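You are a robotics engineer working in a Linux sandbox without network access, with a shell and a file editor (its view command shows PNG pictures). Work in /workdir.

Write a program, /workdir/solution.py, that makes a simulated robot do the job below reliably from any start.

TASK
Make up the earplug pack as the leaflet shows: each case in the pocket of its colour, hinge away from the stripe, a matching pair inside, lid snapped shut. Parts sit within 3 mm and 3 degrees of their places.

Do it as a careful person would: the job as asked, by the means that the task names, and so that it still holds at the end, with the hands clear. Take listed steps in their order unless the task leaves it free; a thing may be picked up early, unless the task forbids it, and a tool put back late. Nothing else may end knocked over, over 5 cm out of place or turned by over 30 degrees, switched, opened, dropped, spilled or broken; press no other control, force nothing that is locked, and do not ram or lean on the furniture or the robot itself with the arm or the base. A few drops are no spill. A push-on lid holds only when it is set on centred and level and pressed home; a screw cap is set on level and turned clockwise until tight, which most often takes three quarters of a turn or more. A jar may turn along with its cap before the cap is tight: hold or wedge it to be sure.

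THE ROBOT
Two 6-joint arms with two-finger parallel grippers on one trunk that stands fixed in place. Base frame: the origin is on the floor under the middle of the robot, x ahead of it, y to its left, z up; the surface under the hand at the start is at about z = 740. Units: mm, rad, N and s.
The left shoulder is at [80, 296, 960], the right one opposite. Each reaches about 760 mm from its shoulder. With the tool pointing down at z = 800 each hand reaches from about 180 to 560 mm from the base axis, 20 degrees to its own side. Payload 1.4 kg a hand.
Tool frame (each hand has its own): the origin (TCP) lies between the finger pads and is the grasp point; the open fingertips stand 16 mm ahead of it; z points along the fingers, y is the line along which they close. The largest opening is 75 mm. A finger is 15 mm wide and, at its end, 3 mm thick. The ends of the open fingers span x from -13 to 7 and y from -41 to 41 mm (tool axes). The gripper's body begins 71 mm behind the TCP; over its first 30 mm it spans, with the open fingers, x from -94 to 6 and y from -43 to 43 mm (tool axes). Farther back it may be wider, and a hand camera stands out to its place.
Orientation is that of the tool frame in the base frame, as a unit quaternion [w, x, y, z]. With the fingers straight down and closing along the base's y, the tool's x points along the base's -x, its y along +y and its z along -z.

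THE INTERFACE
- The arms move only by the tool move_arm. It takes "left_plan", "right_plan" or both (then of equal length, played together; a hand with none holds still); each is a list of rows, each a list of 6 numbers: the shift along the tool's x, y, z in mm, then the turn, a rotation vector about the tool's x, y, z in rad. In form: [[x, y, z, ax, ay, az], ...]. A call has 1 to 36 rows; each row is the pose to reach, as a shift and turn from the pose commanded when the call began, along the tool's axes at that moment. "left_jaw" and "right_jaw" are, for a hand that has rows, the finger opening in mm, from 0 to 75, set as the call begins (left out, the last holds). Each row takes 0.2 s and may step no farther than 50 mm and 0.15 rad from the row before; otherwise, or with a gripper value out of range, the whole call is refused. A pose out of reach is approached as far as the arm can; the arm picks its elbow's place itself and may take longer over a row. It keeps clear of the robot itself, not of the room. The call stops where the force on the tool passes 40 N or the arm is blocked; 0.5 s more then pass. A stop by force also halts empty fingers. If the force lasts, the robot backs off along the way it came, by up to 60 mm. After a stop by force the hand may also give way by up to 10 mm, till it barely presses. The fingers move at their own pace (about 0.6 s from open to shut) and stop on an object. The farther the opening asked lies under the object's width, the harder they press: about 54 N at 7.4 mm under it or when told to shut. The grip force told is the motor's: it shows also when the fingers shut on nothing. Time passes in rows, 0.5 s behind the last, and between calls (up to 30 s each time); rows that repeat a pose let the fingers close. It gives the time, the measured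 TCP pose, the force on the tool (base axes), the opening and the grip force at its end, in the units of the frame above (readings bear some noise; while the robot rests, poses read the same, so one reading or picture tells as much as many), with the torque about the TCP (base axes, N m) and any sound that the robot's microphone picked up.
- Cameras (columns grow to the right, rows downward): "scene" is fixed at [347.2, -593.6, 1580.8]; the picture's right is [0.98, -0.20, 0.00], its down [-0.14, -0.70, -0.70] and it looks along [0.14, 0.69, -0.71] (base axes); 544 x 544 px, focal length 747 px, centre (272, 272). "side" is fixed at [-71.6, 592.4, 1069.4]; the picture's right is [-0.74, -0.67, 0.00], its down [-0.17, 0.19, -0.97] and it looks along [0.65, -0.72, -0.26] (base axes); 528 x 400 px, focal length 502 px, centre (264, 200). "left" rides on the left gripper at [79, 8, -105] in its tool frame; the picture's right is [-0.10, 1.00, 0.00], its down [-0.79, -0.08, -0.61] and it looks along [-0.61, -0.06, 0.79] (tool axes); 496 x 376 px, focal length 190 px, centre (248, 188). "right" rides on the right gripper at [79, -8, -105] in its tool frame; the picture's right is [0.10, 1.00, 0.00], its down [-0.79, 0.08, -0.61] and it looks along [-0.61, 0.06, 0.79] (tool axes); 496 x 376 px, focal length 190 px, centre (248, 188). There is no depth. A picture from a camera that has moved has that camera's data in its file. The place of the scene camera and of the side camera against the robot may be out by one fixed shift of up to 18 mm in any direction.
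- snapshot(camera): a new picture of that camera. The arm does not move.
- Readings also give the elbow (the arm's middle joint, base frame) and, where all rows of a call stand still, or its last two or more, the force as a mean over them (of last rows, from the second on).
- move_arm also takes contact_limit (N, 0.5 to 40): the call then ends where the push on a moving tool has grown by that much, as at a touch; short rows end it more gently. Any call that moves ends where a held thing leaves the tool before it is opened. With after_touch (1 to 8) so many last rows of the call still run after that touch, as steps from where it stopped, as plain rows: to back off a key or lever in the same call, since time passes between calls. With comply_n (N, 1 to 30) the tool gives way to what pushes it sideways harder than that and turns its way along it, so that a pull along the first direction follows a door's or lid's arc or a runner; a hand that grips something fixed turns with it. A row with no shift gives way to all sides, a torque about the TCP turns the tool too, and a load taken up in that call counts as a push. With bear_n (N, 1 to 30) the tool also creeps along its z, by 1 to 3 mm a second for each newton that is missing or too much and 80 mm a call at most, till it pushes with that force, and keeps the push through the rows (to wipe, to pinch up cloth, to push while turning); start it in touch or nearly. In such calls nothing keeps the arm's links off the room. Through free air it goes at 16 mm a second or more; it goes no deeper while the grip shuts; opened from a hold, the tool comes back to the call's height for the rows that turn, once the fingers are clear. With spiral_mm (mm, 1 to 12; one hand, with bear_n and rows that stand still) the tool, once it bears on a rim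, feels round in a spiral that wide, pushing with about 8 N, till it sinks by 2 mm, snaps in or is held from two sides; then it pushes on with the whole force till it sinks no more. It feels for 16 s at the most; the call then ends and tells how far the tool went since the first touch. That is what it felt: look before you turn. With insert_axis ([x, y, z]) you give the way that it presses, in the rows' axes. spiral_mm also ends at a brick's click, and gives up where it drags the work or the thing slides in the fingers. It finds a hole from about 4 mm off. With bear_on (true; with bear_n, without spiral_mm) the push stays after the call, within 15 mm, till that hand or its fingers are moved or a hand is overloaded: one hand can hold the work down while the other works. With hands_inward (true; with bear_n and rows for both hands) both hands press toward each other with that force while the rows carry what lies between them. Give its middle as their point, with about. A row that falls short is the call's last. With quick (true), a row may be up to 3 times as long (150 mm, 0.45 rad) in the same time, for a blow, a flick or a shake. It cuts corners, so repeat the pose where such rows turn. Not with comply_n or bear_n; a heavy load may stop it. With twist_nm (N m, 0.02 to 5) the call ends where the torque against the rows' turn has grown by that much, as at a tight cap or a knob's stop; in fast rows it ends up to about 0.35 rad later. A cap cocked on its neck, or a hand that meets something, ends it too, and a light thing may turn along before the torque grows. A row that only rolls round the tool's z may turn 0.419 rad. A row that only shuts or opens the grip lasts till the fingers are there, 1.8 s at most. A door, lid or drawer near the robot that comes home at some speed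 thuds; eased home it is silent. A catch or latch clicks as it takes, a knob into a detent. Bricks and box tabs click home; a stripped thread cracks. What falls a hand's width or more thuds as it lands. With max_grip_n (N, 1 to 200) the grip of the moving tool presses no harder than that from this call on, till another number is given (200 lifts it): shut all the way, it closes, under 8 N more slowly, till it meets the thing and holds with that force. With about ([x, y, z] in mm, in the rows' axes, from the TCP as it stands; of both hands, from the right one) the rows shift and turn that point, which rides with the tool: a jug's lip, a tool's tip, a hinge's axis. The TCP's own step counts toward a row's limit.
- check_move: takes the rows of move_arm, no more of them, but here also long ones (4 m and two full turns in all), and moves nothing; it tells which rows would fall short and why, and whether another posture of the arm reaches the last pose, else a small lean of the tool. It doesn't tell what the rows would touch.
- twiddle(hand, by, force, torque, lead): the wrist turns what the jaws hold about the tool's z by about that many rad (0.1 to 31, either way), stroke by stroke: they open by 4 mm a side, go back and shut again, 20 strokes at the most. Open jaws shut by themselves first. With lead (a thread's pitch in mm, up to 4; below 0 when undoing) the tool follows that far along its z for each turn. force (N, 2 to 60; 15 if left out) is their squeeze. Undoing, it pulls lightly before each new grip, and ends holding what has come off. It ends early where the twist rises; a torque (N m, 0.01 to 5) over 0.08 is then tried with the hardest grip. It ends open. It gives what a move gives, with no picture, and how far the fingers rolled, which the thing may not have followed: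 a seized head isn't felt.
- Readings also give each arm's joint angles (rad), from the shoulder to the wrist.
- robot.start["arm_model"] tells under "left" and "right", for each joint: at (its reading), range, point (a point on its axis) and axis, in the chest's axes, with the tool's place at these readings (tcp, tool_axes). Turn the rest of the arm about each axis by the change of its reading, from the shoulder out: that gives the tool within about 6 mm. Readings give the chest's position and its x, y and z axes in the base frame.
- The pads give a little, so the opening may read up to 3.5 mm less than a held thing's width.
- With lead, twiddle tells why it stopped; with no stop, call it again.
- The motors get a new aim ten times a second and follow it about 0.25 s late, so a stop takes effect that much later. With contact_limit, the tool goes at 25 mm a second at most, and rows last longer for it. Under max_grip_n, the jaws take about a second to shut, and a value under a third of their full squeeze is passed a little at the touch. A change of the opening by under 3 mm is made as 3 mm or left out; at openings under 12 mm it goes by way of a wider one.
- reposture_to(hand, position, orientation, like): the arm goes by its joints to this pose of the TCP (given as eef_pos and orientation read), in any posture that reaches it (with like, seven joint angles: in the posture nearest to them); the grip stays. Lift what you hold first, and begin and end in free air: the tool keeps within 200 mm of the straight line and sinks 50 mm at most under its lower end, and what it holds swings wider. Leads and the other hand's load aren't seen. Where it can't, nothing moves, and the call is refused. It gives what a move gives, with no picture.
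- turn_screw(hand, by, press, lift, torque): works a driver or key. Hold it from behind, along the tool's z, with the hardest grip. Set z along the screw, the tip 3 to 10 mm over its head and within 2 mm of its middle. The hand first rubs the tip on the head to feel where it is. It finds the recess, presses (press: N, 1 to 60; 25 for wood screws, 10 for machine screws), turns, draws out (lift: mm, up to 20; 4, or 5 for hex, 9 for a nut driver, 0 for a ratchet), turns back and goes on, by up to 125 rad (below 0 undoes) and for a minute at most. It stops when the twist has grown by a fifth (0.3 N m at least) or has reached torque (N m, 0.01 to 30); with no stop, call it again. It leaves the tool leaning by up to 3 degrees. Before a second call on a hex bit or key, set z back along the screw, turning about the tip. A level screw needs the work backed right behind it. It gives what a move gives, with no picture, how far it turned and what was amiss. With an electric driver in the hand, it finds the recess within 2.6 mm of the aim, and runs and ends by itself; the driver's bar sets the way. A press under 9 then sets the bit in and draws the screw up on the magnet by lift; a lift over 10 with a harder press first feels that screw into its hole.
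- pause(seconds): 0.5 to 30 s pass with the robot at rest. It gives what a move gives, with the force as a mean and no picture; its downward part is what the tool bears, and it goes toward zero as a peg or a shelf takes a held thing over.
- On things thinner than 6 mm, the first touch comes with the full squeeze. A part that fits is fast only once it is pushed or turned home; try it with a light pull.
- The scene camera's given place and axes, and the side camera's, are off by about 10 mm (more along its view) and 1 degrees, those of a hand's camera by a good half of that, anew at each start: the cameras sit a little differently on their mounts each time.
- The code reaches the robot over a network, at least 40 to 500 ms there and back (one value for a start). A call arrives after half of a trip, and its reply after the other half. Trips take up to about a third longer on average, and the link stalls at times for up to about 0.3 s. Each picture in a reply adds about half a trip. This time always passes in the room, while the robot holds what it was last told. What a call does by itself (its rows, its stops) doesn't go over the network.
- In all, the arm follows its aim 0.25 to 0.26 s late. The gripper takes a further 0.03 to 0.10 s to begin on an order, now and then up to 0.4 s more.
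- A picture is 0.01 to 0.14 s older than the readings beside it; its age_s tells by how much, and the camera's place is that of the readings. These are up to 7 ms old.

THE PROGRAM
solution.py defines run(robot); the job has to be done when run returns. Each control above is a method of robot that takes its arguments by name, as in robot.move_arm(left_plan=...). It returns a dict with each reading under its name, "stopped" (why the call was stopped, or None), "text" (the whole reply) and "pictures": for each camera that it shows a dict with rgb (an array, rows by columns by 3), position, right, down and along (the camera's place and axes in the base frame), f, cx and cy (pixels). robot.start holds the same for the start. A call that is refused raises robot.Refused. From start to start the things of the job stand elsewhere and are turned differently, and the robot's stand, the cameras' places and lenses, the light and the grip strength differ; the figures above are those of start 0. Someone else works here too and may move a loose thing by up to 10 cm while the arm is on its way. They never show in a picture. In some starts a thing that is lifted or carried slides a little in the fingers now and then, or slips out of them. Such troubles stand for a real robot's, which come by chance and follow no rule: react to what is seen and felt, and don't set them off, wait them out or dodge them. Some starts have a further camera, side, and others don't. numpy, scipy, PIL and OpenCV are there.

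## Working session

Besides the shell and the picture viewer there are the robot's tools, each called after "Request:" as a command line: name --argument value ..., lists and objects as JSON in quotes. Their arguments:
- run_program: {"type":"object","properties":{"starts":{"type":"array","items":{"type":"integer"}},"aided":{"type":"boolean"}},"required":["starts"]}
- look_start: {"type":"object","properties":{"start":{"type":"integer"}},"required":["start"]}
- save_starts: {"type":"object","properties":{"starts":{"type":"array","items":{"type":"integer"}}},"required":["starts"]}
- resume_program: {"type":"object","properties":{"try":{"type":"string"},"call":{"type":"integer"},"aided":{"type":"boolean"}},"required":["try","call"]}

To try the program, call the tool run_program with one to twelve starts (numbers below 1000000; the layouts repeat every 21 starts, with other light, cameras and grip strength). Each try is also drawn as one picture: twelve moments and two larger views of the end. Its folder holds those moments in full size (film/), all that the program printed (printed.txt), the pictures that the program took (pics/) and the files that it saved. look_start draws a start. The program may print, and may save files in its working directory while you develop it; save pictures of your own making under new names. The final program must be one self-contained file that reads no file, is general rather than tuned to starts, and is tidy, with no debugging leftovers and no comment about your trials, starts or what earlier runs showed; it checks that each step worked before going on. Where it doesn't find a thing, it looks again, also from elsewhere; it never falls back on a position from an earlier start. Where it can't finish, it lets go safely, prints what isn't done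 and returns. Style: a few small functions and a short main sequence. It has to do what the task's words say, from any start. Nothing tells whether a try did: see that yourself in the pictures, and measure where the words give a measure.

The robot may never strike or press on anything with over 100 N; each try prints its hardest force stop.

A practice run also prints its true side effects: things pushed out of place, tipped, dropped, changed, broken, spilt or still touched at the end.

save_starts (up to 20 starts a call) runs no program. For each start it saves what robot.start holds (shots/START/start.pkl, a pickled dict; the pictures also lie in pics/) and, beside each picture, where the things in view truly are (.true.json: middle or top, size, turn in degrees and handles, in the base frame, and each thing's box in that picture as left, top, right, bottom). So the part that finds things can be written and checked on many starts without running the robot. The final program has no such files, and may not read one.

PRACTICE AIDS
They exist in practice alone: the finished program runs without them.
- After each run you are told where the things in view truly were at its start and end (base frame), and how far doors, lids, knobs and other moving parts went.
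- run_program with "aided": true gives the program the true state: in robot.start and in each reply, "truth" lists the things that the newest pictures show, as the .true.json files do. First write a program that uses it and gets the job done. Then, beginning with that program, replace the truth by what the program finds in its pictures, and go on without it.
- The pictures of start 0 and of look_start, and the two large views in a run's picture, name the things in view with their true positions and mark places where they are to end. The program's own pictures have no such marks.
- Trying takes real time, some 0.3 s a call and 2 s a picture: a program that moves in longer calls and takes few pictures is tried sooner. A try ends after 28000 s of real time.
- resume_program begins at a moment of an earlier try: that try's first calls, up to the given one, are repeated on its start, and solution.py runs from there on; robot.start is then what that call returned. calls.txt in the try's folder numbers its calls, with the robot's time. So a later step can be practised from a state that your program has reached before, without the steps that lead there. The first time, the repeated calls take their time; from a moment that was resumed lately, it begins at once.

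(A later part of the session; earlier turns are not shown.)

```bash
cd /workdir && ls && cat build.sh && cat p7_task.py
```

```text
__pycache__
base0.py
base1.py
build.sh
c2.py
cams.pkl
dev.py
e1.py
e10.py
e11.py
e12.py
e13.py
e14.py
e15.py
e16.py
e17.py
e18.py
e19.py
e2.py
e20.py
e21.py
e22.py
e23.py
e24.py
e25.py
e26.py
e27.py
e28.py
e3.py
e4.py
e5.py
e6.py
e7.py
e8.py
e9.py
ed1.py
hooks.py
incase.pkl
kin.py
la.py
lead.py
lg.sh
lids.pkl
mont.py
off.py
old
old_p6.py
onlid.pkl
p1_geom.py
p2_shapes.py
p3_view.py
p4_find.py
p5_arm.py
p6_hand.py
p7_task.py
pic.py
pics
pl.py
runs
shots
show.py
sm.py
solution.py
start0
t1.py
t10.py
t11.py
t12.py
t13.py
t14.py
t15.py
t2.py
t20.py
t21.py
t22.py
t23.py
t24.py
t25.py
t26.py
t27.py
t28.py
t29.py
t3.py
t30.py
t31.py
t32.py
t33.py
t34.py
t35.py
t36.py
t37.py
t38.py
t39.py
t4.py
t40.py
t41.py
t42.py
t43.py
t44.py
t45.py
t46.py
t47.py
t48.py
t49.py
t5.py
t50.py
t51.py
t52.py
t53.py
t54.py
t55.py
t56.py
t57.py
t58.py
t59.py
t6.py
t60.py
t61.py
t62.py
t63.py
t64.py
t65.py
t66.py
t67.py
t68.py
t69.py
t7.py
t70.py
t71.py
t72.py
t73.py
t74.py
t75.py
t76.py
t77.py
t78.py
t79.py
t8.py
t80.py
t81.py
t9.py
tt.py
v
v1.py
#!/bin/sh
# ./build.sh [final] : concatenates the parts into solution.py
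cd /workdir
cat p1_geom.py p2_shapes.py p3_view.py p4_find.py p5_arm.py p6_hand.py p7_task.py > solution.py
[ "$1" = final ] || cat $1 hooks.py >> solution.py
python -m py_compile solution.py


# ---------------------------------------------------------------- the job

PLUG_SLOT = 6.75  # from the middle of a case to each of its plugs
PLUG_DRIFT = flat_pose(-0.5, -0.7, 0, np.radians(0.8))  # how plugs shift and turn while their lid is shut
LAID_OUT = ((0, 9.3, 0), (0, -9.3, 0))  # two plugs on the board, with room for a finger between them
LOOKOUTS = [(x, y, 100) for x in (40, -35, -130) for y in (210, 70, -70, -210)]
RESTING_PLACES = [(-66, 0), (-35, 0), (-35, 84), (-35, -84), (-35, 165), (-35, -165)]


def park(arm):
    if not arm.parked:
        rise(arm)
        arm.go(inverse(arm.board) @ pose((340, 330 * arm.sign, 930), hand_axes(np.radians(10))), pace=25)
        arm.parked = True


def overview(arm, y=130, **options):
    arm.go(inverse(arm.board) @ pose((470, y * arm.sign, 890), hand_axes(np.radians(12))), **options)


def take_turn(arms, arm):
    """Clears the other arm away, and makes sure that this one knows where the board is."""
    for other in arms:
        if other is not arm:
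            park(other)
    for y in (130, 210, 50):
        if not arm.sees_board:
            rise(arm)
            overview(arm, y, opening=45)
            with suppress(Trouble):
                arm.find_mount()
                arm.find_board()
    if not arm.sees_board:
        raise Trouble("the board isn't to be seen")
    return arm


def nearest_first(arms, place):
    return sorted(arms, key=lambda arm: -arm.sign * apply(arm.board, place)[1])


def go_over(arms, place, leans=(12, 20, 28, 35)):
    """Takes fingertips to a place: those of the arm that is out if it can, as steeply as it can."""
    for arm, lean in product(sorted(nearest_first(arms, place), key=lambda arm: arm.parked), leans):
        target = pose(place, hand_axes(np.radians(lean)))
        if arm.reaches(target, 0.62):
            travel(take_turn(arms, arm), target, place[2], opening=14)
            return arm
    raise Trouble("no arm reaches that far")


def survey(arms, arm):
    """Has an arm look over its half of the board."""
    travel(take_turn(arms, arm), pose((-35, 140 * arm.sign, 0), hand_axes(np.radians(16))), 110)
    view = arm.look()
    arm.scene.pocket_ys.update(stripes_in(view))
    for thing in arm.scene.things:
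        if thing.lost:
            sight(view, thing, arm.scene)


def search(arms, thing):
    """Looks for a thing from beside where it last was, then from one place after another."""
    x, y, _ = thing.pose[:3, 3]
    beside = (np.clip(x - 20, -130, 40), y - np.copysign(100, y), 55)
    thing.lost = True
    for place in [beside] + sorted(LOOKOUTS, key=lambda place: np.hypot(place[0] - x, place[1] - y)):
        with suppress(Trouble):
            if sight(go_over(arms, place).look(), thing, arms[0].scene):
                return
    raise Trouble(f"the {thing} isn't to be seen")


def find_pocket(arms, colour):
    for y in POCKET_YS:
        if colour not in arms[0].scene.pocket_ys:
            arms[0].scene.pocket_ys.update(stripes_in(go_over(arms, (-10, y, 70)).look()))
    if colour not in arms[0].scene.pocket_ys:
        raise Trouble(f"the {colour} stripe isn't to be seen")


def resting_place(scene, thing, yaw=0.0):
    """A free place on the board where a thing can be set down and gripped anew."""
    places = [flat_pose(x, y, rest_height(thing.kind, x, y), yaw) for x, y in RESTING_PLACES]
    outline = thing.corners() * {"case": 1, "plug": [1.5, 3, 1], "pair": [1.5, 1.8, 1]}[thing.kind] - [0, 0, 6]
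    return max(places, key=lambda place: min(clearance(scene, thing, apply(place, outline)), 7))


def carriers(arms, choices, start, end, elbow):
    """The arms and grips that reach from one pose of a thing to another, the best first."""
    for grip, arm in product(choices, nearest_first(arms, (start[:3, 3] + end[:3, 3]) / 2)):
        if all(arm.reaches(at_height(place @ grip.pose, z), elbow) for place in (end, start) for z in (5, TRAVEL)):
            yield arm, grip


def plan(arms, thing, goal):
    """An arm and a grip for a thing, and a stop on the way if they can't bring it right to its goal.

    A case that lies askew is rather set down square first, since a pocket needs an exact grip."""
    scene = arms[0].scene
    stops = [resting_place(scene, thing, yaw) for yaw in np.radians([0, 90, -90])]
    askew = thing.kind == "case" and np.any(np.abs(turn_vector(thing.pose)) > [0.03, 0.03, 0.5])
    stops.insert(1 if askew else 0, None)
    demands = ((3, 0.85, True), (3, 0.62, True), (0, 0.45, True), (0, 0.45, False), (-99, 0.45, False))
    for (room, elbow, one_stop), stop in product(demands, stops):
        if stop is None:
            ways = carriers(arms, free_grips(scene, thing, [thing.pose], room), thing.pose, goal, elbow)
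        elif not one_stop or any(carriers(arms, free_grips(scene, thing, [stop], room), stop, goal, elbow)):
            ways = carriers(arms, free_grips(scene, thing, [thing.pose, stop], room, anyhow=True), thing.pose, stop, elbow)
        else:
            ways = []
        for arm, grip in ways:
            return arm, grip, stop
    thing.lost = True
    raise Trouble(f"no arm reaches the {thing}")


def plan_lid(arms, case):
    """An arm and a path for shutting a lid, with the hand as steep as the arm's reach allows."""
    for elbow, lean, arm in product((0.8, 0.6, 0.4), (30, 34, 38, 42, 46), nearest_first(arms, case.pose[:3, 3])):
        path = lid_path(case, np.radians(lean))
        if arm.reaches(at_height(path[0], OVER_LIDS), elbow):
            return take_turn(arms, arm), path
    raise Trouble(f"no arm reaches the lid of the {case}")


def carry(arm, thing, grip, goal, stop):
    """Picks a thing and puts it at its goal or at a stop. If that fails, it is set down on the board."""
    grip = pick(arm, thing, grip)
    try:
        if stop is None:
            put(arm, thing, grip, goal)
        else:
            set_down(arm, thing, grip, stop)
    except Trouble:
        thing.pose, thing.lost = arm.tips @ inverse(grip.pose), not holds(arm, grip)
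        if not thing.lost:
            set_down(arm, thing, grip, resting_place(arm.scene, thing))
        raise


def bring(arms, thing, goal):
    """Brings a thing to goal(), by way of stops on the board where one grip can't do it. Gives the last arm."""
    for _ in range(4):
        if thing.lost or thing.on_lid:
            search(arms, thing)
        if thing.on_lid:
            rock_back(go_over(arms, apply(thing.pose, (8, 0, 55)), (35, 43)), thing)
        arm, grip, stop = plan(arms, thing, goal())
        carry(take_turn(arms, arm), thing, grip, goal, stop)
        if stop is None:
            return arm
    raise Trouble(f"the {thing} can't be turned to fit")


def inspect(arms, case):
    """Looks from two sides whether a case sits in its pocket, and whether its lid is shut."""
    scene = arms[0].scene
    views = [go_over(arms, (10, scene.pocket_ys[case.colour] + aside, 55)).look() for aside in (45, -45)]
    pocket = scene.pocket(case.colour)
    fits = [fit_thing(views, replace(case, pose=pocket, lid=lid), [2, 2, 2, 0.05, 0.05, 0.05, 0.02]) for lid in (0, LID_OPEN)]
    shut = fits[0][1] > fits[1][1] + 0.18
    seen, share = fits[0 if shut else 1]
    share *= max(overlap(view, seen) for view in views) > LEAST_COLOUR
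    limits = [3.5, 2.5, 3.5, 0.08, 0.12, 0.042 if shut else 0.07]
    case.placed = share > 0.5 and np.all(np.abs(difference(seen.pose, pocket)) < limits)
    on_edge = not case.placed and share > 0.7 and seen.pose[2, 3] > POCKET_FLOOR + 1.5
    case.pose, case.lost = seen.pose if on_edge else pocket, not (case.placed or on_edge)
    if share > 0.5:
        case.lid = 0.0 if shut else LID_OPEN


def count_plugs(arms, colour):
    """Looks into a case, and notes the plugs that lie in it."""
    scene = arms[0].scene
    view, case = go_over(arms, (50, scene.pocket_ys[colour], 55)).look(), scene.cases[colour]
    if fit_lying(view, replace(case, pose=scene.pocket(colour)))[1] < 0.5:
        case.placed, case.lost = False, True
        raise Trouble(f"the {case} has left its pocket")
    ys = plugs_in(view, scene.pocket(colour))
    for number, plug in enumerate(scene.plugs[colour]):
        plug.lost, plug.placed = (plug.lost or plug.placed) and number >= len(ys), number < len(ys)
        if plug.placed:
            plug.pose = scene.pocket(colour) @ pose((0, ys[number], CASE_FLOOR + PLUG_RADIUS))


def place_in_case(scene, colour):
    """Where plugs go in their case: a pair in its middle, a second plug on the side that is free."""
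    pocket, first = scene.pocket(colour), scene.plugs[colour][0]
    taken = (inverse(pocket) @ first.pose)[1, 3]
    y = -np.copysign(np.clip(2 * PLUG_SLOT + 1.5 - abs(taken), PLUG_SLOT, 9), taken) if first.placed else 0
    return pocket @ inverse(PLUG_DRIFT) @ flat_pose(0, y, CASE_FLOOR + PLUG_RADIUS)


def lay_out(arms, plug, spot):
    """Brings a plug to a spot on the board, and looks whether it has stayed there."""
    for leeway in (2.0, 3.0):
        sight(bring(arms, plug, lambda: spot).look(), plug, arms[0].scene)
        miss = np.abs(difference(plug.pose, spot))
        if not plug.lost and miss[0] < leeway and miss[1] < 5.5 and miss[5] < 0.25:
            return
    raise Trouble(f"a {plug} doesn't stay where it is laid")


def pair_up(arms, pair):
    """Lays the two plugs of a colour side by side on the board, to be gripped as one."""
    plugs = arms[0].scene.plugs[pair.colour]
    pair.spots = LAID_OUT
    place = resting_place(arms[0].scene, pair)
    for plug, spot in zip(plugs, LAID_OUT):
        lay_out(arms, plug, place @ pose(spot))
    pair.pose = flat_pose(*np.mean([plug.pose[:3, 3] for plug in plugs], axis=0))
    pair.spots = [plug.pose[:3, 3] - pair.pose[:3, 3] for plug in plugs]
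    pair.lost, plugs[0].lost, plugs[1].lost = False, True, True


def seat_case(arms, colour):
    scene = arms[0].scene
    case = scene.cases[colour]
    if not case.placed:
        find_pocket(arms, colour)
        bring(arms, case, lambda: scene.pocket(colour))
        inspect(arms, case)
        if case.placed and case.lid and scene.plugs[colour][0].placed:
            count_plugs(arms, colour)
    if not case.placed:
        raise Trouble(f"the {case} doesn't sit in its pocket")


def fill_case(arms, colour):
    scene = arms[0].scene
    pair, (first, second) = scene.pairs[colour], scene.plugs[colour]
    seat_case(arms, colour)
    if first.lost or second.lost:
        count_plugs(arms, colour)
    if not second.placed:
        if pair.lost and not first.placed:
            pair_up(arms, pair)
        load = second if first.placed else pair
        bring(arms, load, lambda: place_in_case(scene, colour))
        load.lost = True
        count_plugs(arms, colour)
    if not second.placed:
        raise Trouble(f"the {colour} case lacks a plug")


def shut_case(arms, colour):
    case = arms[0].scene.cases[colour]
    fill_case(arms, colour)
    if case.lid:
        case.pose = arms[0].scene.pocket(colour)
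        try:
            shut_lid(*plan_lid(arms, case))
        finally:
            inspect(arms, case)
    if case.lid or not case.placed:
        raise Trouble(f"the {case} isn't shut in its pocket")


def confirm_case(arms, colour):
    inspect(arms, arms[0].scene.cases[colour])
    shut_case(arms, colour)


def attempt(step, arms, subject, tries=6):
    """Repeats a step until it has worked. Gives what was last amiss if it never does."""
    for _ in range(tries):
        try:
            return step(arms, subject)
        except (Trouble, arms[0].robot.Refused) as trouble:
            amiss = str(trouble)
    return amiss


def run(robot):
    scene = Scene()
    arms = [Arm(robot, "left", scene), Arm(robot, "right", scene)]
    for arm in arms:
        attempt(survey, arms, arm)
    amiss = {}
    for step, colour in product((seat_case, fill_case, shut_case, confirm_case), COLOURS):
        amiss[colour] = attempt(step, arms, colour, 2 if amiss.get(colour) else 6)
    for arm in arms:
        attempt(lambda _, subject: park(subject), arms, arm)
    for colour in COLOURS:
        print(f"The {colour} case is not done: {amiss[colour]}." if amiss[colour] else f"The {colour} case is done.")
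```

```bash
cd /workdir && cat t67.py && python3 t67.py 055 | tail -70
```

```text
"""state of every case at: release (fill), and the end; and the lid's pieces"""
from show import *
import re
def snap(T,B):
    out={}
    for u in T or []:
        if u['name']=='pack tray': out['tray']=np.r_[np.subtract(u['centre'],B)[:2]-[30,0],u['yaw']+90]
    for c in [u for u in T or [] if u['name']=='tinted case']:
        cb=np.array(c['centre'])-B
        if abs(cb[0]-35)>4 or abs(cb[1])>90: continue
        k=3-int(round((cb[1]+82.5)/55));o=np.array([35,POCKET_YS[k]])
        ps=sorted(([*(np.subtract(u['centre'],B)[:2]-o),(u['yaw']+180)%180-90,u['tilt']] for u in T if u['name']=='silicone plug' and np.abs(np.subtract(u['centre'],c['centre'])[:2]).max()<15 and u['centre'][2]-c['centre'][2]<4.5),key=lambda p:-p[1])
        out['c',k]=np.r_[cb[:2]-o,c['yaw']+90]
        if len(ps)==2: out[k]=np.array(ps,float)
    return out
def course(run):
    L=load(run);B=[np.array(u['centre']) for d in L for u in d.get('truth') or [] if u['name']=='earplug board'][0]
    return [(d.get('look') or d['n'],d.get('peek'),snap(d['truth'],B),d['tips']) for d in L if 'look' in d or 'peek' in d]
def marks(run):
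    n=0;o=[]
    for l in open(f'runs/{run}/log.txt'):
        m=re.match(r' *(\d+) ',l)
        if m: n=int(m.group(1))
        if l[0].isupper(): o.append((n,l.split()))
    return o
def runs(pres): return [f.split('/')[-2] for p in pres for f in sorted(glob.glob(f'runs/{p}*/log.pkl'))]
fmt=lambda P:' '.join('(%2d %4.1f %2d%s)'%(p[0],p[1],p[2],' r%d'%p[3] if p[3]>5 else '') for p in P)
if __name__=='__main__':
  A=[];Z=[]
  for run in runs(sys.argv[1:]):
    C=course(run);M=marks(run);first=[n for n,w in M if w[0]=='PLAN_LID'][0];ok=True
    for k in range(4):
        n0=[n for n,w in M if w[0]=='LET_GO' and w[2:4]==[COLOURS[k],'pair']][-1]
        tp=[t for n,_,s,t in C if n<=n0][-1];h=[s for n,_,s,t in C if n<=n0][-1]
        a=[s for n,_,s,t in C if n>n0 and k in s][0];b=[s for n,_,s,t in C if n<=first and k in s][-1];e=[s for n,_,s,t in C if k in s][-1]
        err=np.hypot(e[k][:,0]-e['c',k][0],e[k][:,1]-e['c',k][1]-[6.75,-6.75]);bad=(err>3)|(np.abs(e[k][:,2])>3.4);ok&=not bad.any()
        A.append([a[k],b[k],e[k]]);Z.append([a['c',k],b['c',k],e['c',k]])
        print(run[-4:],k,'z%.1f r%4.1f'%(tp[2,3],np.degrees(tp[2,1])),fmt(a[k]),'|',fmt(b[k]) if (a[k]!=b[k]).any() else '=','|',fmt(e[k]),'c',a['c',k][:2],e['c',k][:2],'BAD' if bad.any() else '')
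  A=np.array(A);Z=np.array(Z)
  for i,t in enumerate(('release','before lids','end')): print(t,'x %.1f±%.1f'%(A[:,i,:,0].mean(),A[:,i,:,0].std()),'y',A[:,i,:,1].mean(0),A[:,i,:,1].std(0),'yaw %.1f±%.1f'%(A[:,i,:,2].mean(),A[:,i,:,2].std()),'rolled',(A[:,i,:,3]>20).sum(),'case',Z[:,i].mean(0),Z[:,i].std(0))
1119 0 z15.9 r-0.1 (-1  7.5 -2) (-2 -4.5 -1) | (-1  7.5 -1) (-2 -4.5  0) | ( 1  6.5  0) ( 0 -5.5  1) c [-2.   1.5] [0.  0.5] 
1119 1 z16.3 r 0.3 (-3  8.5 -1) ( 0 -8.5  0) | = | (-1  7.5  1) ( 2 -8.5  0) c [-2.   1.5] [0.  0.5] BAD
1119 2 z16.9 r 0.0 ( 0  7.5 -1) (-1 -4.5 -1) | = | (-1  7.5 -1) (-2 -4.5 -1) c [0.  1.5] [-1.   1.5] 
1119 3 z16.1 r-0.3 (-2  6.5 -1) (-1 -4.5 -1) | = | (-1  7.5  3) ( 0 -4.5  3) c [-1.   1.5] [0.  1.5] 
1120 0 z16.1 r 0.1 ( 0  6.5 -1) (-2 -4.5 -1) | = | ( 0  5.5  1) (-1 -10.5  0 r45) c [-1.   0.5] [ 0.  -0.5] BAD
1120 1 z16.1 r 0.4 (-2  7.5  0) (-1 -4.5 -1) | = | (-3  6.5  2) (-2 -9.5  0 r45) c [0.  0.5] [-1.  -0.5] 
1120 2 z16.5 r-0.1 ( 0  6.5  0) ( 0 -4.5 -1) | = | (-1  5.5  2) (-1 -10.5 -1 r45) c [-1.   0.5] [-1.  -0.5] BAD
1120 3 z17.1 r 0.2 (-1  6.5 -1) ( 0 -5.5  1) | = | (-2  5.5  3) (-1 -8.5  2 r27) c [-1.  -0.5] [-1.  -0.5] 
1121 0 z17.1 r-0.4 ( 0  7.5  1) (-2 -5.5  1) | = | (-1  7.5 -1) (-3 -5.5  2) c [0.  0.5] [-1.   0.5] 
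1121 1 z16.3 r 0.3 (-1  7.5  0) ( 0 -4.5  0) | = | (-1  5.5  0) ( 0 -5.5  0) c [-2.   0.5] [-1.  -0.5] 
1121 2 z16.3 r 0.1 ( 0  7.5 -4 r45) (-2 -5.5 -4) | = | ( 0  8.5 -3 r45) (-1 -4.5 -2) c [0.  0.5] [0.  0.5] 
1121 3 z16.3 r-0.3 (-2  6.5 -1) (-1 -6.5  1) | = | (-1  7.5  0) ( 0 -5.5  4) c [-2.  -0.5] [-1.   1.5] BAD
1122 0 z16.8 r 0.1 ( 0  7.5  0) (-1 -4.5 -1) | = | (-1  5.5  2) (-1 -9.5  0 r45) c [0.  0.5] [-1.  -0.5] 
1122 1 z15.5 r 0.0 (-1  7.5  0) (-1 -3.5 -1) | = | (-1  6.5 -1) (-1 -4.5 -1) c [0.  1.5] [0.  0.5] 
1122 2 z16.8 r-0.5 ( 0  6.5 -1) (-1 -4.5 -1) | = | ( 0  6.5  2) (-2 -8.5  1 r45) c [-1.   0.5] [-2.   0.5] 
1122 3 z15.7 r-0.2 (-1  6.5  0) ( 0 -4.5 -1) | = | ( 0  7.5  3) ( 1 -4.5  2) c [-1.  -0.5] [0.  0.5] 
1123 0 z17.1 r 0.1 ( 1  6.5 -1) (-1 -4.5 -1) | = | ( 2  5.5  1) ( 0 -10.5  0 r45) c [-1.   0.5] [ 0.  -0.5] BAD
1123 1 z17.0 r 0.3 ( 0  6.5  0) (-1 -5.5 -1) | = | (-1  5.5  1) (-1 -10.5  0 r45) c [0.  0.5] [ 0.  -1.5] 
1123 2 z15.5 r-0.7 ( 1  5.5  1) (-1 -5.5  0) | = | ( 0  5.5  0) (-2 -5.5  0) c [-1.  -1.5] [-1.  -1.5] 
1123 3 z16.6 r-0.0 ( 0  6.5  0) (-1 -5.5 -1) | = | (-1  6.5  1) (-2 -10.5  0 r45) c [ 1.  -0.5] [ 0.  -0.5] BAD
1124 0 z15.9 r 0.1 ( 1  6.5 -1) ( 0 -4.5 -1) | = | ( 1  5.5  1) ( 0 -10.5  0 r45) c [0.  0.5] [ 0.  -0.5] BAD
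1124 1 z16.9 r-0.2 ( 1  7.5 -1) ( 0 -4.5 -1) | = | (-1  5.5  2) (-2 -9.5  0 r45) c [1.  0.5] [-1.  -0.5] 
1124 2 z17.1 r 0.1 ( 1  7.5 -1) ( 1 -4.5 -1) | = | (-1  5.5  3) (-2 -9.5  0 r45) c [1.  0.5] [-2.   0.5] BAD
1124 3 z16.2 r-0.1 ( 0  5.5 -1) ( 0 -5.5 -1) | = | (-2  6.5 -1) (-3 -6.5  2) c [ 1.  -0.5] [-1.  -0.5] 
1125 0 z16.6 r-0.0 (-1  6.5 -1) (-1 -4.5 -1) | = | (-2  6.5  1) (-2 -5.5  1) c [0.  0.5] [-2.   0.5] 
1125 1 z16.0 r-0.2 ( 0  6.5  0) (-1 -4.5  0) | = | ( 1  5.5  2) ( 1 -10.5  1 r45) c [-2.  -0.5] [ 0.  -0.5] BAD
1125 2 z17.2 r 0.0 ( 0  6.5 -1) (-1 -4.5 -1) | = | (-1  6.5  0) (-1 -8.5  0 r45) c [-2.   0.5] [-2.   0.5] 
1125 3 z17.1 r-0.3 (-2  6.5  0) (-1 -5.5 -1) | = | (-2  6.5  0) (-2 -4.5 -1) c [-1.   0.5] [-1.   0.5] 
1126 0 z17.1 r 0.2 (-2  7.5  0) ( 0 -4.5 -1) | = | ( 0  5.5  0) ( 2 -5.5  0) c [-2.   0.5] [ 0.  -0.5] 
1126 1 z16.5 r 0.5 ( 0  6.5 -2) ( 1 -5.5 -1) | ( 0  6.5 -1) ( 1 -5.5 -1) | ( 0  5.5 -1) ( 1 -5.5 -1) c [-2.  -0.5] [-1.  -0.5] 
1126 2 z17.3 r-0.2 (-1  5.5 -1) (-3 -5.5 -1) | = | (-2  6.5  1) (-3 -5.5  1) c [-2.  -0.5] [-2.  -0.5] 
1126 3 z16.4 r-0.0 ( 0  6.5 -2) (-1 -4.5 -2) | = | ( 1  6.5  3) ( 0 -9.5  0 r45) c [-1.  -0.5] [-1.   0.5] BAD
1127 0 z16.4 r-0.1 ( 1  6.5 -2) ( 0 -4.5 -1) | = | ( 0  5.5  0) ( 0 -10.5  0 r45) c [1.  0.5] [ 0.  -0.5] BAD
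1127 1 z15.8 r-0.2 (-1  7.5 -1) (-1 -3.5 -1) | = | (-1  7.5  2) (-1 -4.5  2) c [1.  0.5] [0.  0.5] 
1127 2 z16.8 r 0.1 (-2  6.5 -3 r45) (-1 -5.5 -1) | = | (-2  7.5 -2 r45) (-1 -5.5  3) c [-1.   0.5] [-1.   1.5] 
1127 3 z16.3 r-0.1 ( 0  6.5 -1) (-1 -5.5 -1) | = | ( 2  6.5  4) ( 2 -8.5  0 r45) c [-1.  -0.5] [1.  1.5] BAD
1128 0 z16.7 r 0.2 ( 0  7.5  0) ( 0 -4.5 -1) | = | ( 0  6.5  1) ( 1 -10.5  0 r45) c [ 0.  -0.5] [ 0.  -0.5] BAD
1128 1 z15.3 r 0.1 ( 0  6.5  0) ( 0 -4.5 -1) | = | ( 1  6.5 -1) ( 1 -5.5 -1) c [-1.  -0.5] [ 0.  -0.5] 
1128 2 z16.5 r 0.2 (-1  6.5 -1) (-1 -4.5 -1) | = | ( 0  5.5  3) ( 0 -9.5 -1 r45) c [-1.   0.5] [ 0.  -0.5] 
1128 3 z16.8 r-0.2 (-1  6.5 -1) (-1 -4.5 -1) | = | (-1  7.5  3) (-2 -10.5 -1 r45) c [-1.  -0.5] [-2.  -0.5] BAD
1129 0 z16.8 r 0.1 (-1  7.5  0) (-1 -4.5  0) | = | ( 0  6.5  1) (-1 -9.5 -1 r45) c [-1.   0.5] [ 0.  -0.5] 
1129 1 z16.0 r 0.3 (-1  7.5 -1) ( 0 -3.5 -1) | = | ( 0  7.5 -1) ( 1 -4.5  1) c [-1.   0.5] [-1.  -0.5] BAD
1129 2 z15.9 r 0.0 ( 1  7.5 -1) (-2 -3.5 -1) | = | (-1  7.5 -1) (-4 -3.5 -2) c [0.  1.5] [-2.   1.5] 
1129 3 z17.1 r-0.1 ( 0  7.5  0 r45) ( 1 -4.5 -1) | = | (-2  7.5  0 r45) (-2 -4.5  0) c [1.  0.5] [-1.  -0.5] 
1130 0 z17.1 r 0.4 (-1  6.5 -2) (-1 -6.5 -1) | (-1  7.5 -3) (-1 -5.5  2) | (-1  6.5 -1) (-1 -6.5  3) c [0.  0.5] [0.  0.5] 
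1130 1 z15.3 r 0.0 (-1  7.5 -1 r45) (-3 -3.5 -1) | (-1  8.5  1 r45) (-3 -3.5  1) | (-1  8.5  2 r45) (-2 -9.5  2 r45) c [-1.  -0.5] [-1.   0.5] BAD
1130 2 z17.0 r 0.1 (-2  8.5 -1) (-3 -3.5 -1) | = | (-2  7.5  1) (-3 -7.5  0 r45) c [-2.   1.5] [-2.   1.5] 
1130 3 z16.5 r-0.3 (-1  7.5 -1) (-1 -3.5 -1) | = | (-1  8.5  0) (-1 -3.5  0) c [-1.   0.5] [-1.   1.5] 
release x -0.7±1.0 y [ 6.92 -4.77] [0.67 0.91] yaw -0.8±0.8 rolled 4 case [-0.67  0.31  0.02] [0.96 0.7  0.38]
before lids x -0.7±1.0 y [ 6.96 -4.75] [0.71 0.88] yaw -0.7±0.9 rolled 4 case [-0.65  0.35  0.02] [0.95 0.71 0.38]
end x -0.7±1.3 y [ 6.56 -7.33] [0.92 2.44] yaw 0.6±1.4 rolled 27 case [-0.71  0.1   0.  ] [0.76 0.81 0.  ]
```

```bash
cd /workdir && cat p6_hand.py
```

```text
# ---------------------------------------------------------------- picking, placing and shutting

TRAVEL, OVER_LIDS = 45.0, 64.0  # the fingertips' height on the way, and where they cross an open lid
HOVER = 10.0  # how far above its place a thing is lined up
OVER_RIM = 16.2  # the height at which fingers let plugs go: they have no room to open inside a case
LID_REACH = 37.7  # from a hinge to the fingers that touch the free edge of its lid


@dataclass
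class Grip:
    """A way to hold a thing."""
    width: float  # the opening that the fingers read on it
    ready: float  # the opening on the way down to it
    release: float  # the opening that lets it go
    squeeze: float
    leeway: tuple  # how far from their place the fingertips may be
    pose: np.ndarray = None  # of the fingertips, on the thing


@dataclass
class Landing:
    """How a thing is lowered into its place."""
    fit: tuple  # how far from over its place it may be when it is lowered
    twist: float  # and by how many degrees it may be turned
    sink: float  # how far it is steered beyond its place
    leeway: tuple  # how far from its place it may be let go


INTO_POCKET = Landing((1.0, 0.7, 3), 1.5, 2, (2.2, 2.0, 2.1))
ONTO_BOARD = Landing((1.0, 1.0, 3), 1.5, 0, (1.2, 1.6, 1.4))
INTO_CASE = Landing((0.9, 0.7, 3), 0.8, -0.2, (1.2, 0.9, 0.9))
GRIPS = {"case": Grip(34.3, 47, 44, 15, (2.5, 1.2, 0.9)), "wall": Grip(1.0, 15, 12, 10, (2.0, 1.5, 0.9)),
         "plug": Grip(10.7, 21, 14, 10, (1.8, 1.2, 0.8)), "pair": Grip(21.8, 39, 24.8, 10, (1.5, 1.0, 0.7))}


def grips(thing, anyhow=False):
    """The ways to hold a thing, the best first: across its middle and, on demand, by a wall or an end."""
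    spots = [(thing.kind, (0, 0, 6.5) if thing.kind == "case" else (0, 0, -0.8), 0)]
    if anyhow and thing.kind == "case":
        spots += [("wall", (-16.7, 0, 6.5), np.pi / 2), ("wall", (0, 16.7, 6.5), 0), ("wall", (0, -16.7, 6.5), 0)]
    if anyhow and thing.kind == "plug":
        spots += [("plug", (-8, 0, -0.8), 0), ("plug", (7, 0, -0.8), 0)]
    leans = np.roll(np.radians([28, 33, 38, 43, 15, 5]), -thing.misses)
    for (name, middle, heading), flip, lean in product(spots, (0, np.pi), leans):
        yield replace(GRIPS[name], pose=flat_pose(*middle, heading + flip) @ pose((-3, 0, 0), hand_axes(lean)))


def clearance(scene, thing, points):
    """How far points keep from all but one thing, on their way straight down."""
    bodies = [FIXTURE[part] for part in (TRAY_PART, *STAND_PARTS)]
    bodies += [apply(other.pose, other.corners())[part] for other in scene.known(but=thing) for part in other.parts()]
    gaps = [-cv2.pointPolygonTest(cv2.convexHull(body[:, :2].astype(np.float32)), (x, y), True)
            for body in bodies for x, y, z in points if z < body[:, 2].max()]
    return min(gaps + list(LEAFLET_FOOT + LEAFLET_SLOPE * points[:, 2] - points[:, 0]))


def free_grips(scene, thing, places, room, anyhow=False):
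    """The grips for which the open hand has room when the thing lies at these places."""
    for grip in grips(thing, anyhow):
        hand = np.vstack(both_fingers(FINGER, grip.ready) + (PALM, HAND_CAMERA)) - FINGERTIP
        if all(clearance(scene, thing, apply(place @ grip.pose, hand)) > room for place in places):
            yield grip


def weights_for(leeway, heading=0.0, swing=np.zeros(6), twist=1.5):
    """Weighs a change of pose by its leeway, as it will stand after a swing has undone its height."""
    shear = np.eye(6) - np.outer(swing * [1, 1, 0, 1, 1, 1], np.eye(6)[2])
    return np.kron(np.eye(2), turn([0, 0, -heading])) @ shear / np.array([*leeway, *np.radians([2.5, 3, twist])])[:, None]


def rise(arm, height=TRAVEL):
    if arm.tips[2, 3] < height - 8:
        arm.go(at_height(arm.tips, height), pace=10)


def travel(arm, target, height=TRAVEL, **options):
    """Rises, then goes over to a pose above the target."""
    rise(arm)
    arm.go(at_height(target, height), **options)


def settle(arm, aim, weights):
    """Corrects the hand until it is where aim(), which looks anew each time, wants it."""
    for tries in range(10):
        change = difference(aim(), arm.tips)
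        if np.abs(weights @ change).max() < 1 + 0.1 * tries:
            return
        arm.nudge(change, weights)
    raise Trouble(f"the {arm.side} hand doesn't get to its place")


def holds(arm, grip):
    return abs(arm.opening - grip.width) < 2.5


def pick(arm, thing, grip):
    """Grips a thing. Gives the grip as it has turned out."""
    def aim():
        view = arm.look()
        if thing.kind == "case":
            seen, match = fit_lying(view, thing)
            if match < 0.45:
                raise Trouble(f"the {thing} isn't where it was")
            thing.pose = seen.pose
        return thing.pose @ grip.pose

    travel(arm, thing.pose @ grip.pose, opening=grip.ready)
    before = thing.pose
    sight(arm.look(), thing, arm.scene)
    change = difference(thing.pose, before)
    if thing.lost or thing.on_lid or np.linalg.norm(change[:3]) > 6 or abs(change[5]) > 0.3:
        thing.lost |= thing.kind != "plug"
        raise Trouble(f"the {thing} isn't where it was")
    thing.misses += 1
    arm.go(shifted(thing.pose @ grip.pose, [0, 0, 1]), pace=8)
    settle(arm, aim, weights_for(grip.leeway, yaw_of(arm.tips)))
    square = flat_pose(*grip.pose[:3, 3], yaw_of(grip.pose))
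    offset = inverse(thing.pose @ square) @ arm.tips
    arm.set_fingers(0, rows=6, max_grip_n=grip.squeeze)
    thing.spots = np.clip(thing.spots, -PLUG_RADIUS, PLUG_RADIUS)
    if not holds(arm, grip):
        arm.set_fingers(grip.ready)
        raise Trouble(f"the fingers missed the {thing}")
    thing.misses = 0
    return replace(grip, pose=square @ pose(offset[:3, 3] * [1, 0, 1], hand_axes(np.arctan2(offset[0, 2], -offset[2, 2]))))


def look_at_held(arm, thing, grip):
    """Looks how a thing lies in the fingers, in case that it has slid. Gives their pose on it."""
    thing.pose = arm.tips @ inverse(grip.pose)
    view = arm.look()
    if not holds(arm, grip):
        raise Trouble(f"the {thing} has slipped out")
    thing.pose = arm.tips @ inverse(grip.pose)
    if thing.kind == "case" or thing.pose[0, 3] < -30:
        twist = 0.02 if thing.kind == "case" else 0.003
        thing.pose = fit_thing([view], thing, [0.15, 0.3, 1.0, 0.003, 0.02, twist, 0.005])[0].pose
    return inverse(thing.pose) @ arm.tips


def let_go(arm, thing, grip, place):
    arm.set_fingers(grip.release)
    thing.pose = place
    arm.lower(-8)
    rise(arm)


def set_down(arm, thing, grip, place):
    """Sets a held thing down on the bare board."""
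    target = place @ grip.pose
    travel(arm, target)
    with suppress(Trouble):
        look_at_held(arm, thing, grip)
    arm.go(shifted(target, [0, 0, 5]), pace=8)
    arm.lower(arm.tips[2, 3] - target[2, 3] + 4 * (thing.kind == "case"))  # let go early, a case would rock over
    let_go(arm, thing, grip, place)


def land(arm, thing, grip, aim, landing):
    """Lines a held thing up over its place and lowers it, till the fingertips are at aim(hold)."""
    def above():
        return shifted(moved_by(aim(look_at_held(arm, thing, grip)), swing * (HOVER - 2)), [0, 0, 2])

    swing = arm.swing(arm.joints_for(aim(grip.pose), arm.joints)[0])
    travel(arm, moved_by(aim(grip.pose), swing * HOVER))
    for tries in range(8):
        leeway = np.array(landing.leeway) * (1 + 0.08 * tries)
        arm.go(above(), pace=8)
        settle(arm, above, weights_for(landing.fit, swing=swing, twist=landing.twist))
        gap = arm.tips[2, 3] - aim(inverse(thing.pose) @ arm.tips)[2, 3]
        for _ in range(3):
            arm.lower(gap + landing.sink)
            *aside, gap = -difference(aim(look_at_held(arm, thing, grip)), arm.tips)[:3]
            if gap < leeway[2]:
                break
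        if np.all(np.abs([*aside, gap]) < leeway):
            return
    raise Trouble(f"the {thing} doesn't go down into its place")


def put(arm, thing, grip, goal):
    """Puts a held thing at goal(): a case into its pocket, or plugs onto the board or into a case."""
    if thing.kind == "case":
        land(arm, thing, grip, lambda hold: goal() @ hold, INTO_POCKET)
        arm.press((-3.5, 0, 0))  # takes up the play now, or shutting the lid would jolt the plugs
    elif goal()[2, 3] < TRAY_TOP:
        land(arm, thing, grip, lambda hold: goal() @ hold, ONTO_BOARD)
    else:
        travel(arm, flat_pose(-45, goal()[1, 3], 0) @ grip.pose)
        grip = replace(grip, pose=look_at_held(arm, thing, grip))
        land(arm, thing, grip, lambda hold: at_height(goal() @ hold, OVER_RIM), INTO_CASE)
    let_go(arm, thing, grip, goal())


def rock_back(arm, case):
    """Brings a case that lies on its lid back onto its base, by pressing its raised floor down."""
    arm.look()
    for point in ((2, 0, 32), (-1, 0, 16), (-5, 0, 6.5)):
        arm.go(pose(apply(case.pose, point), arm.tips[:3, :3]), pace=4)
    case.on_lid = 0
    rise(arm)


def lid_path(case, lean):
    """Poses for the fingers, whose near edges push a lid's free edge up and towards its hinge.

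    Pushed so, the case stays down in its pocket. Once the lid lies along the fingers, their tips
    carry it on round until it is flat."""
    outward = np.exp(1j * lean)
    run_up = LID_REACH * np.exp(1j * (np.pi - LID_OPEN)) + outward * np.array([7 - 19j, 6 - 16j, 4.5 - 13j, 2.5 - 9.5j, -5.5j, -3 - 1.5j])
    sweep = (LID_REACH - 3.5) * np.exp(1j * np.linspace(np.radians(39), lean + np.radians(81), 14)) - 2
    tips = np.append(run_up, sweep) - 10j * outward
    carry_on = abs(tips[-1] + 2) * np.exp(1j * np.linspace(np.angle(tips[-1] + 2), np.radians(162), 8)[1:]) - 2
    return [case.pose @ pose(HINGE + (tip.real, 0, tip.imag), hand_axes(lean)) for tip in np.append(tips, carry_on)]


def shut_lid(arm, path):
    """Swings a lid over and, without letting it spring back, presses it home till it clicks."""
    def aim():
        arm.look()
        return path[0]

    rise(arm, OVER_LIDS + 3)
    travel(arm, path[0], OVER_LIDS, opening=14)
    with suppress(Trouble):
        arm.look()
    arm.go(shifted(path[0], [1, 0, 10]), pace=8)
    arm.go(aim(), pace=4)
    settle(arm, aim, weights_for((2, 2, 2)))
    clicks = arm.clicks
    arm.trace(path[1:], touching=True)
    for force in (7, 11, 16, 22):
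        if arm.clicks == clicks and arm.tips[2, 3] > 19:
            arm.press((0, 0, -force))
    arm.lower(-8)
    arm.go(shifted(arm.tips, [-8, 0, 28]), pace=8)
```

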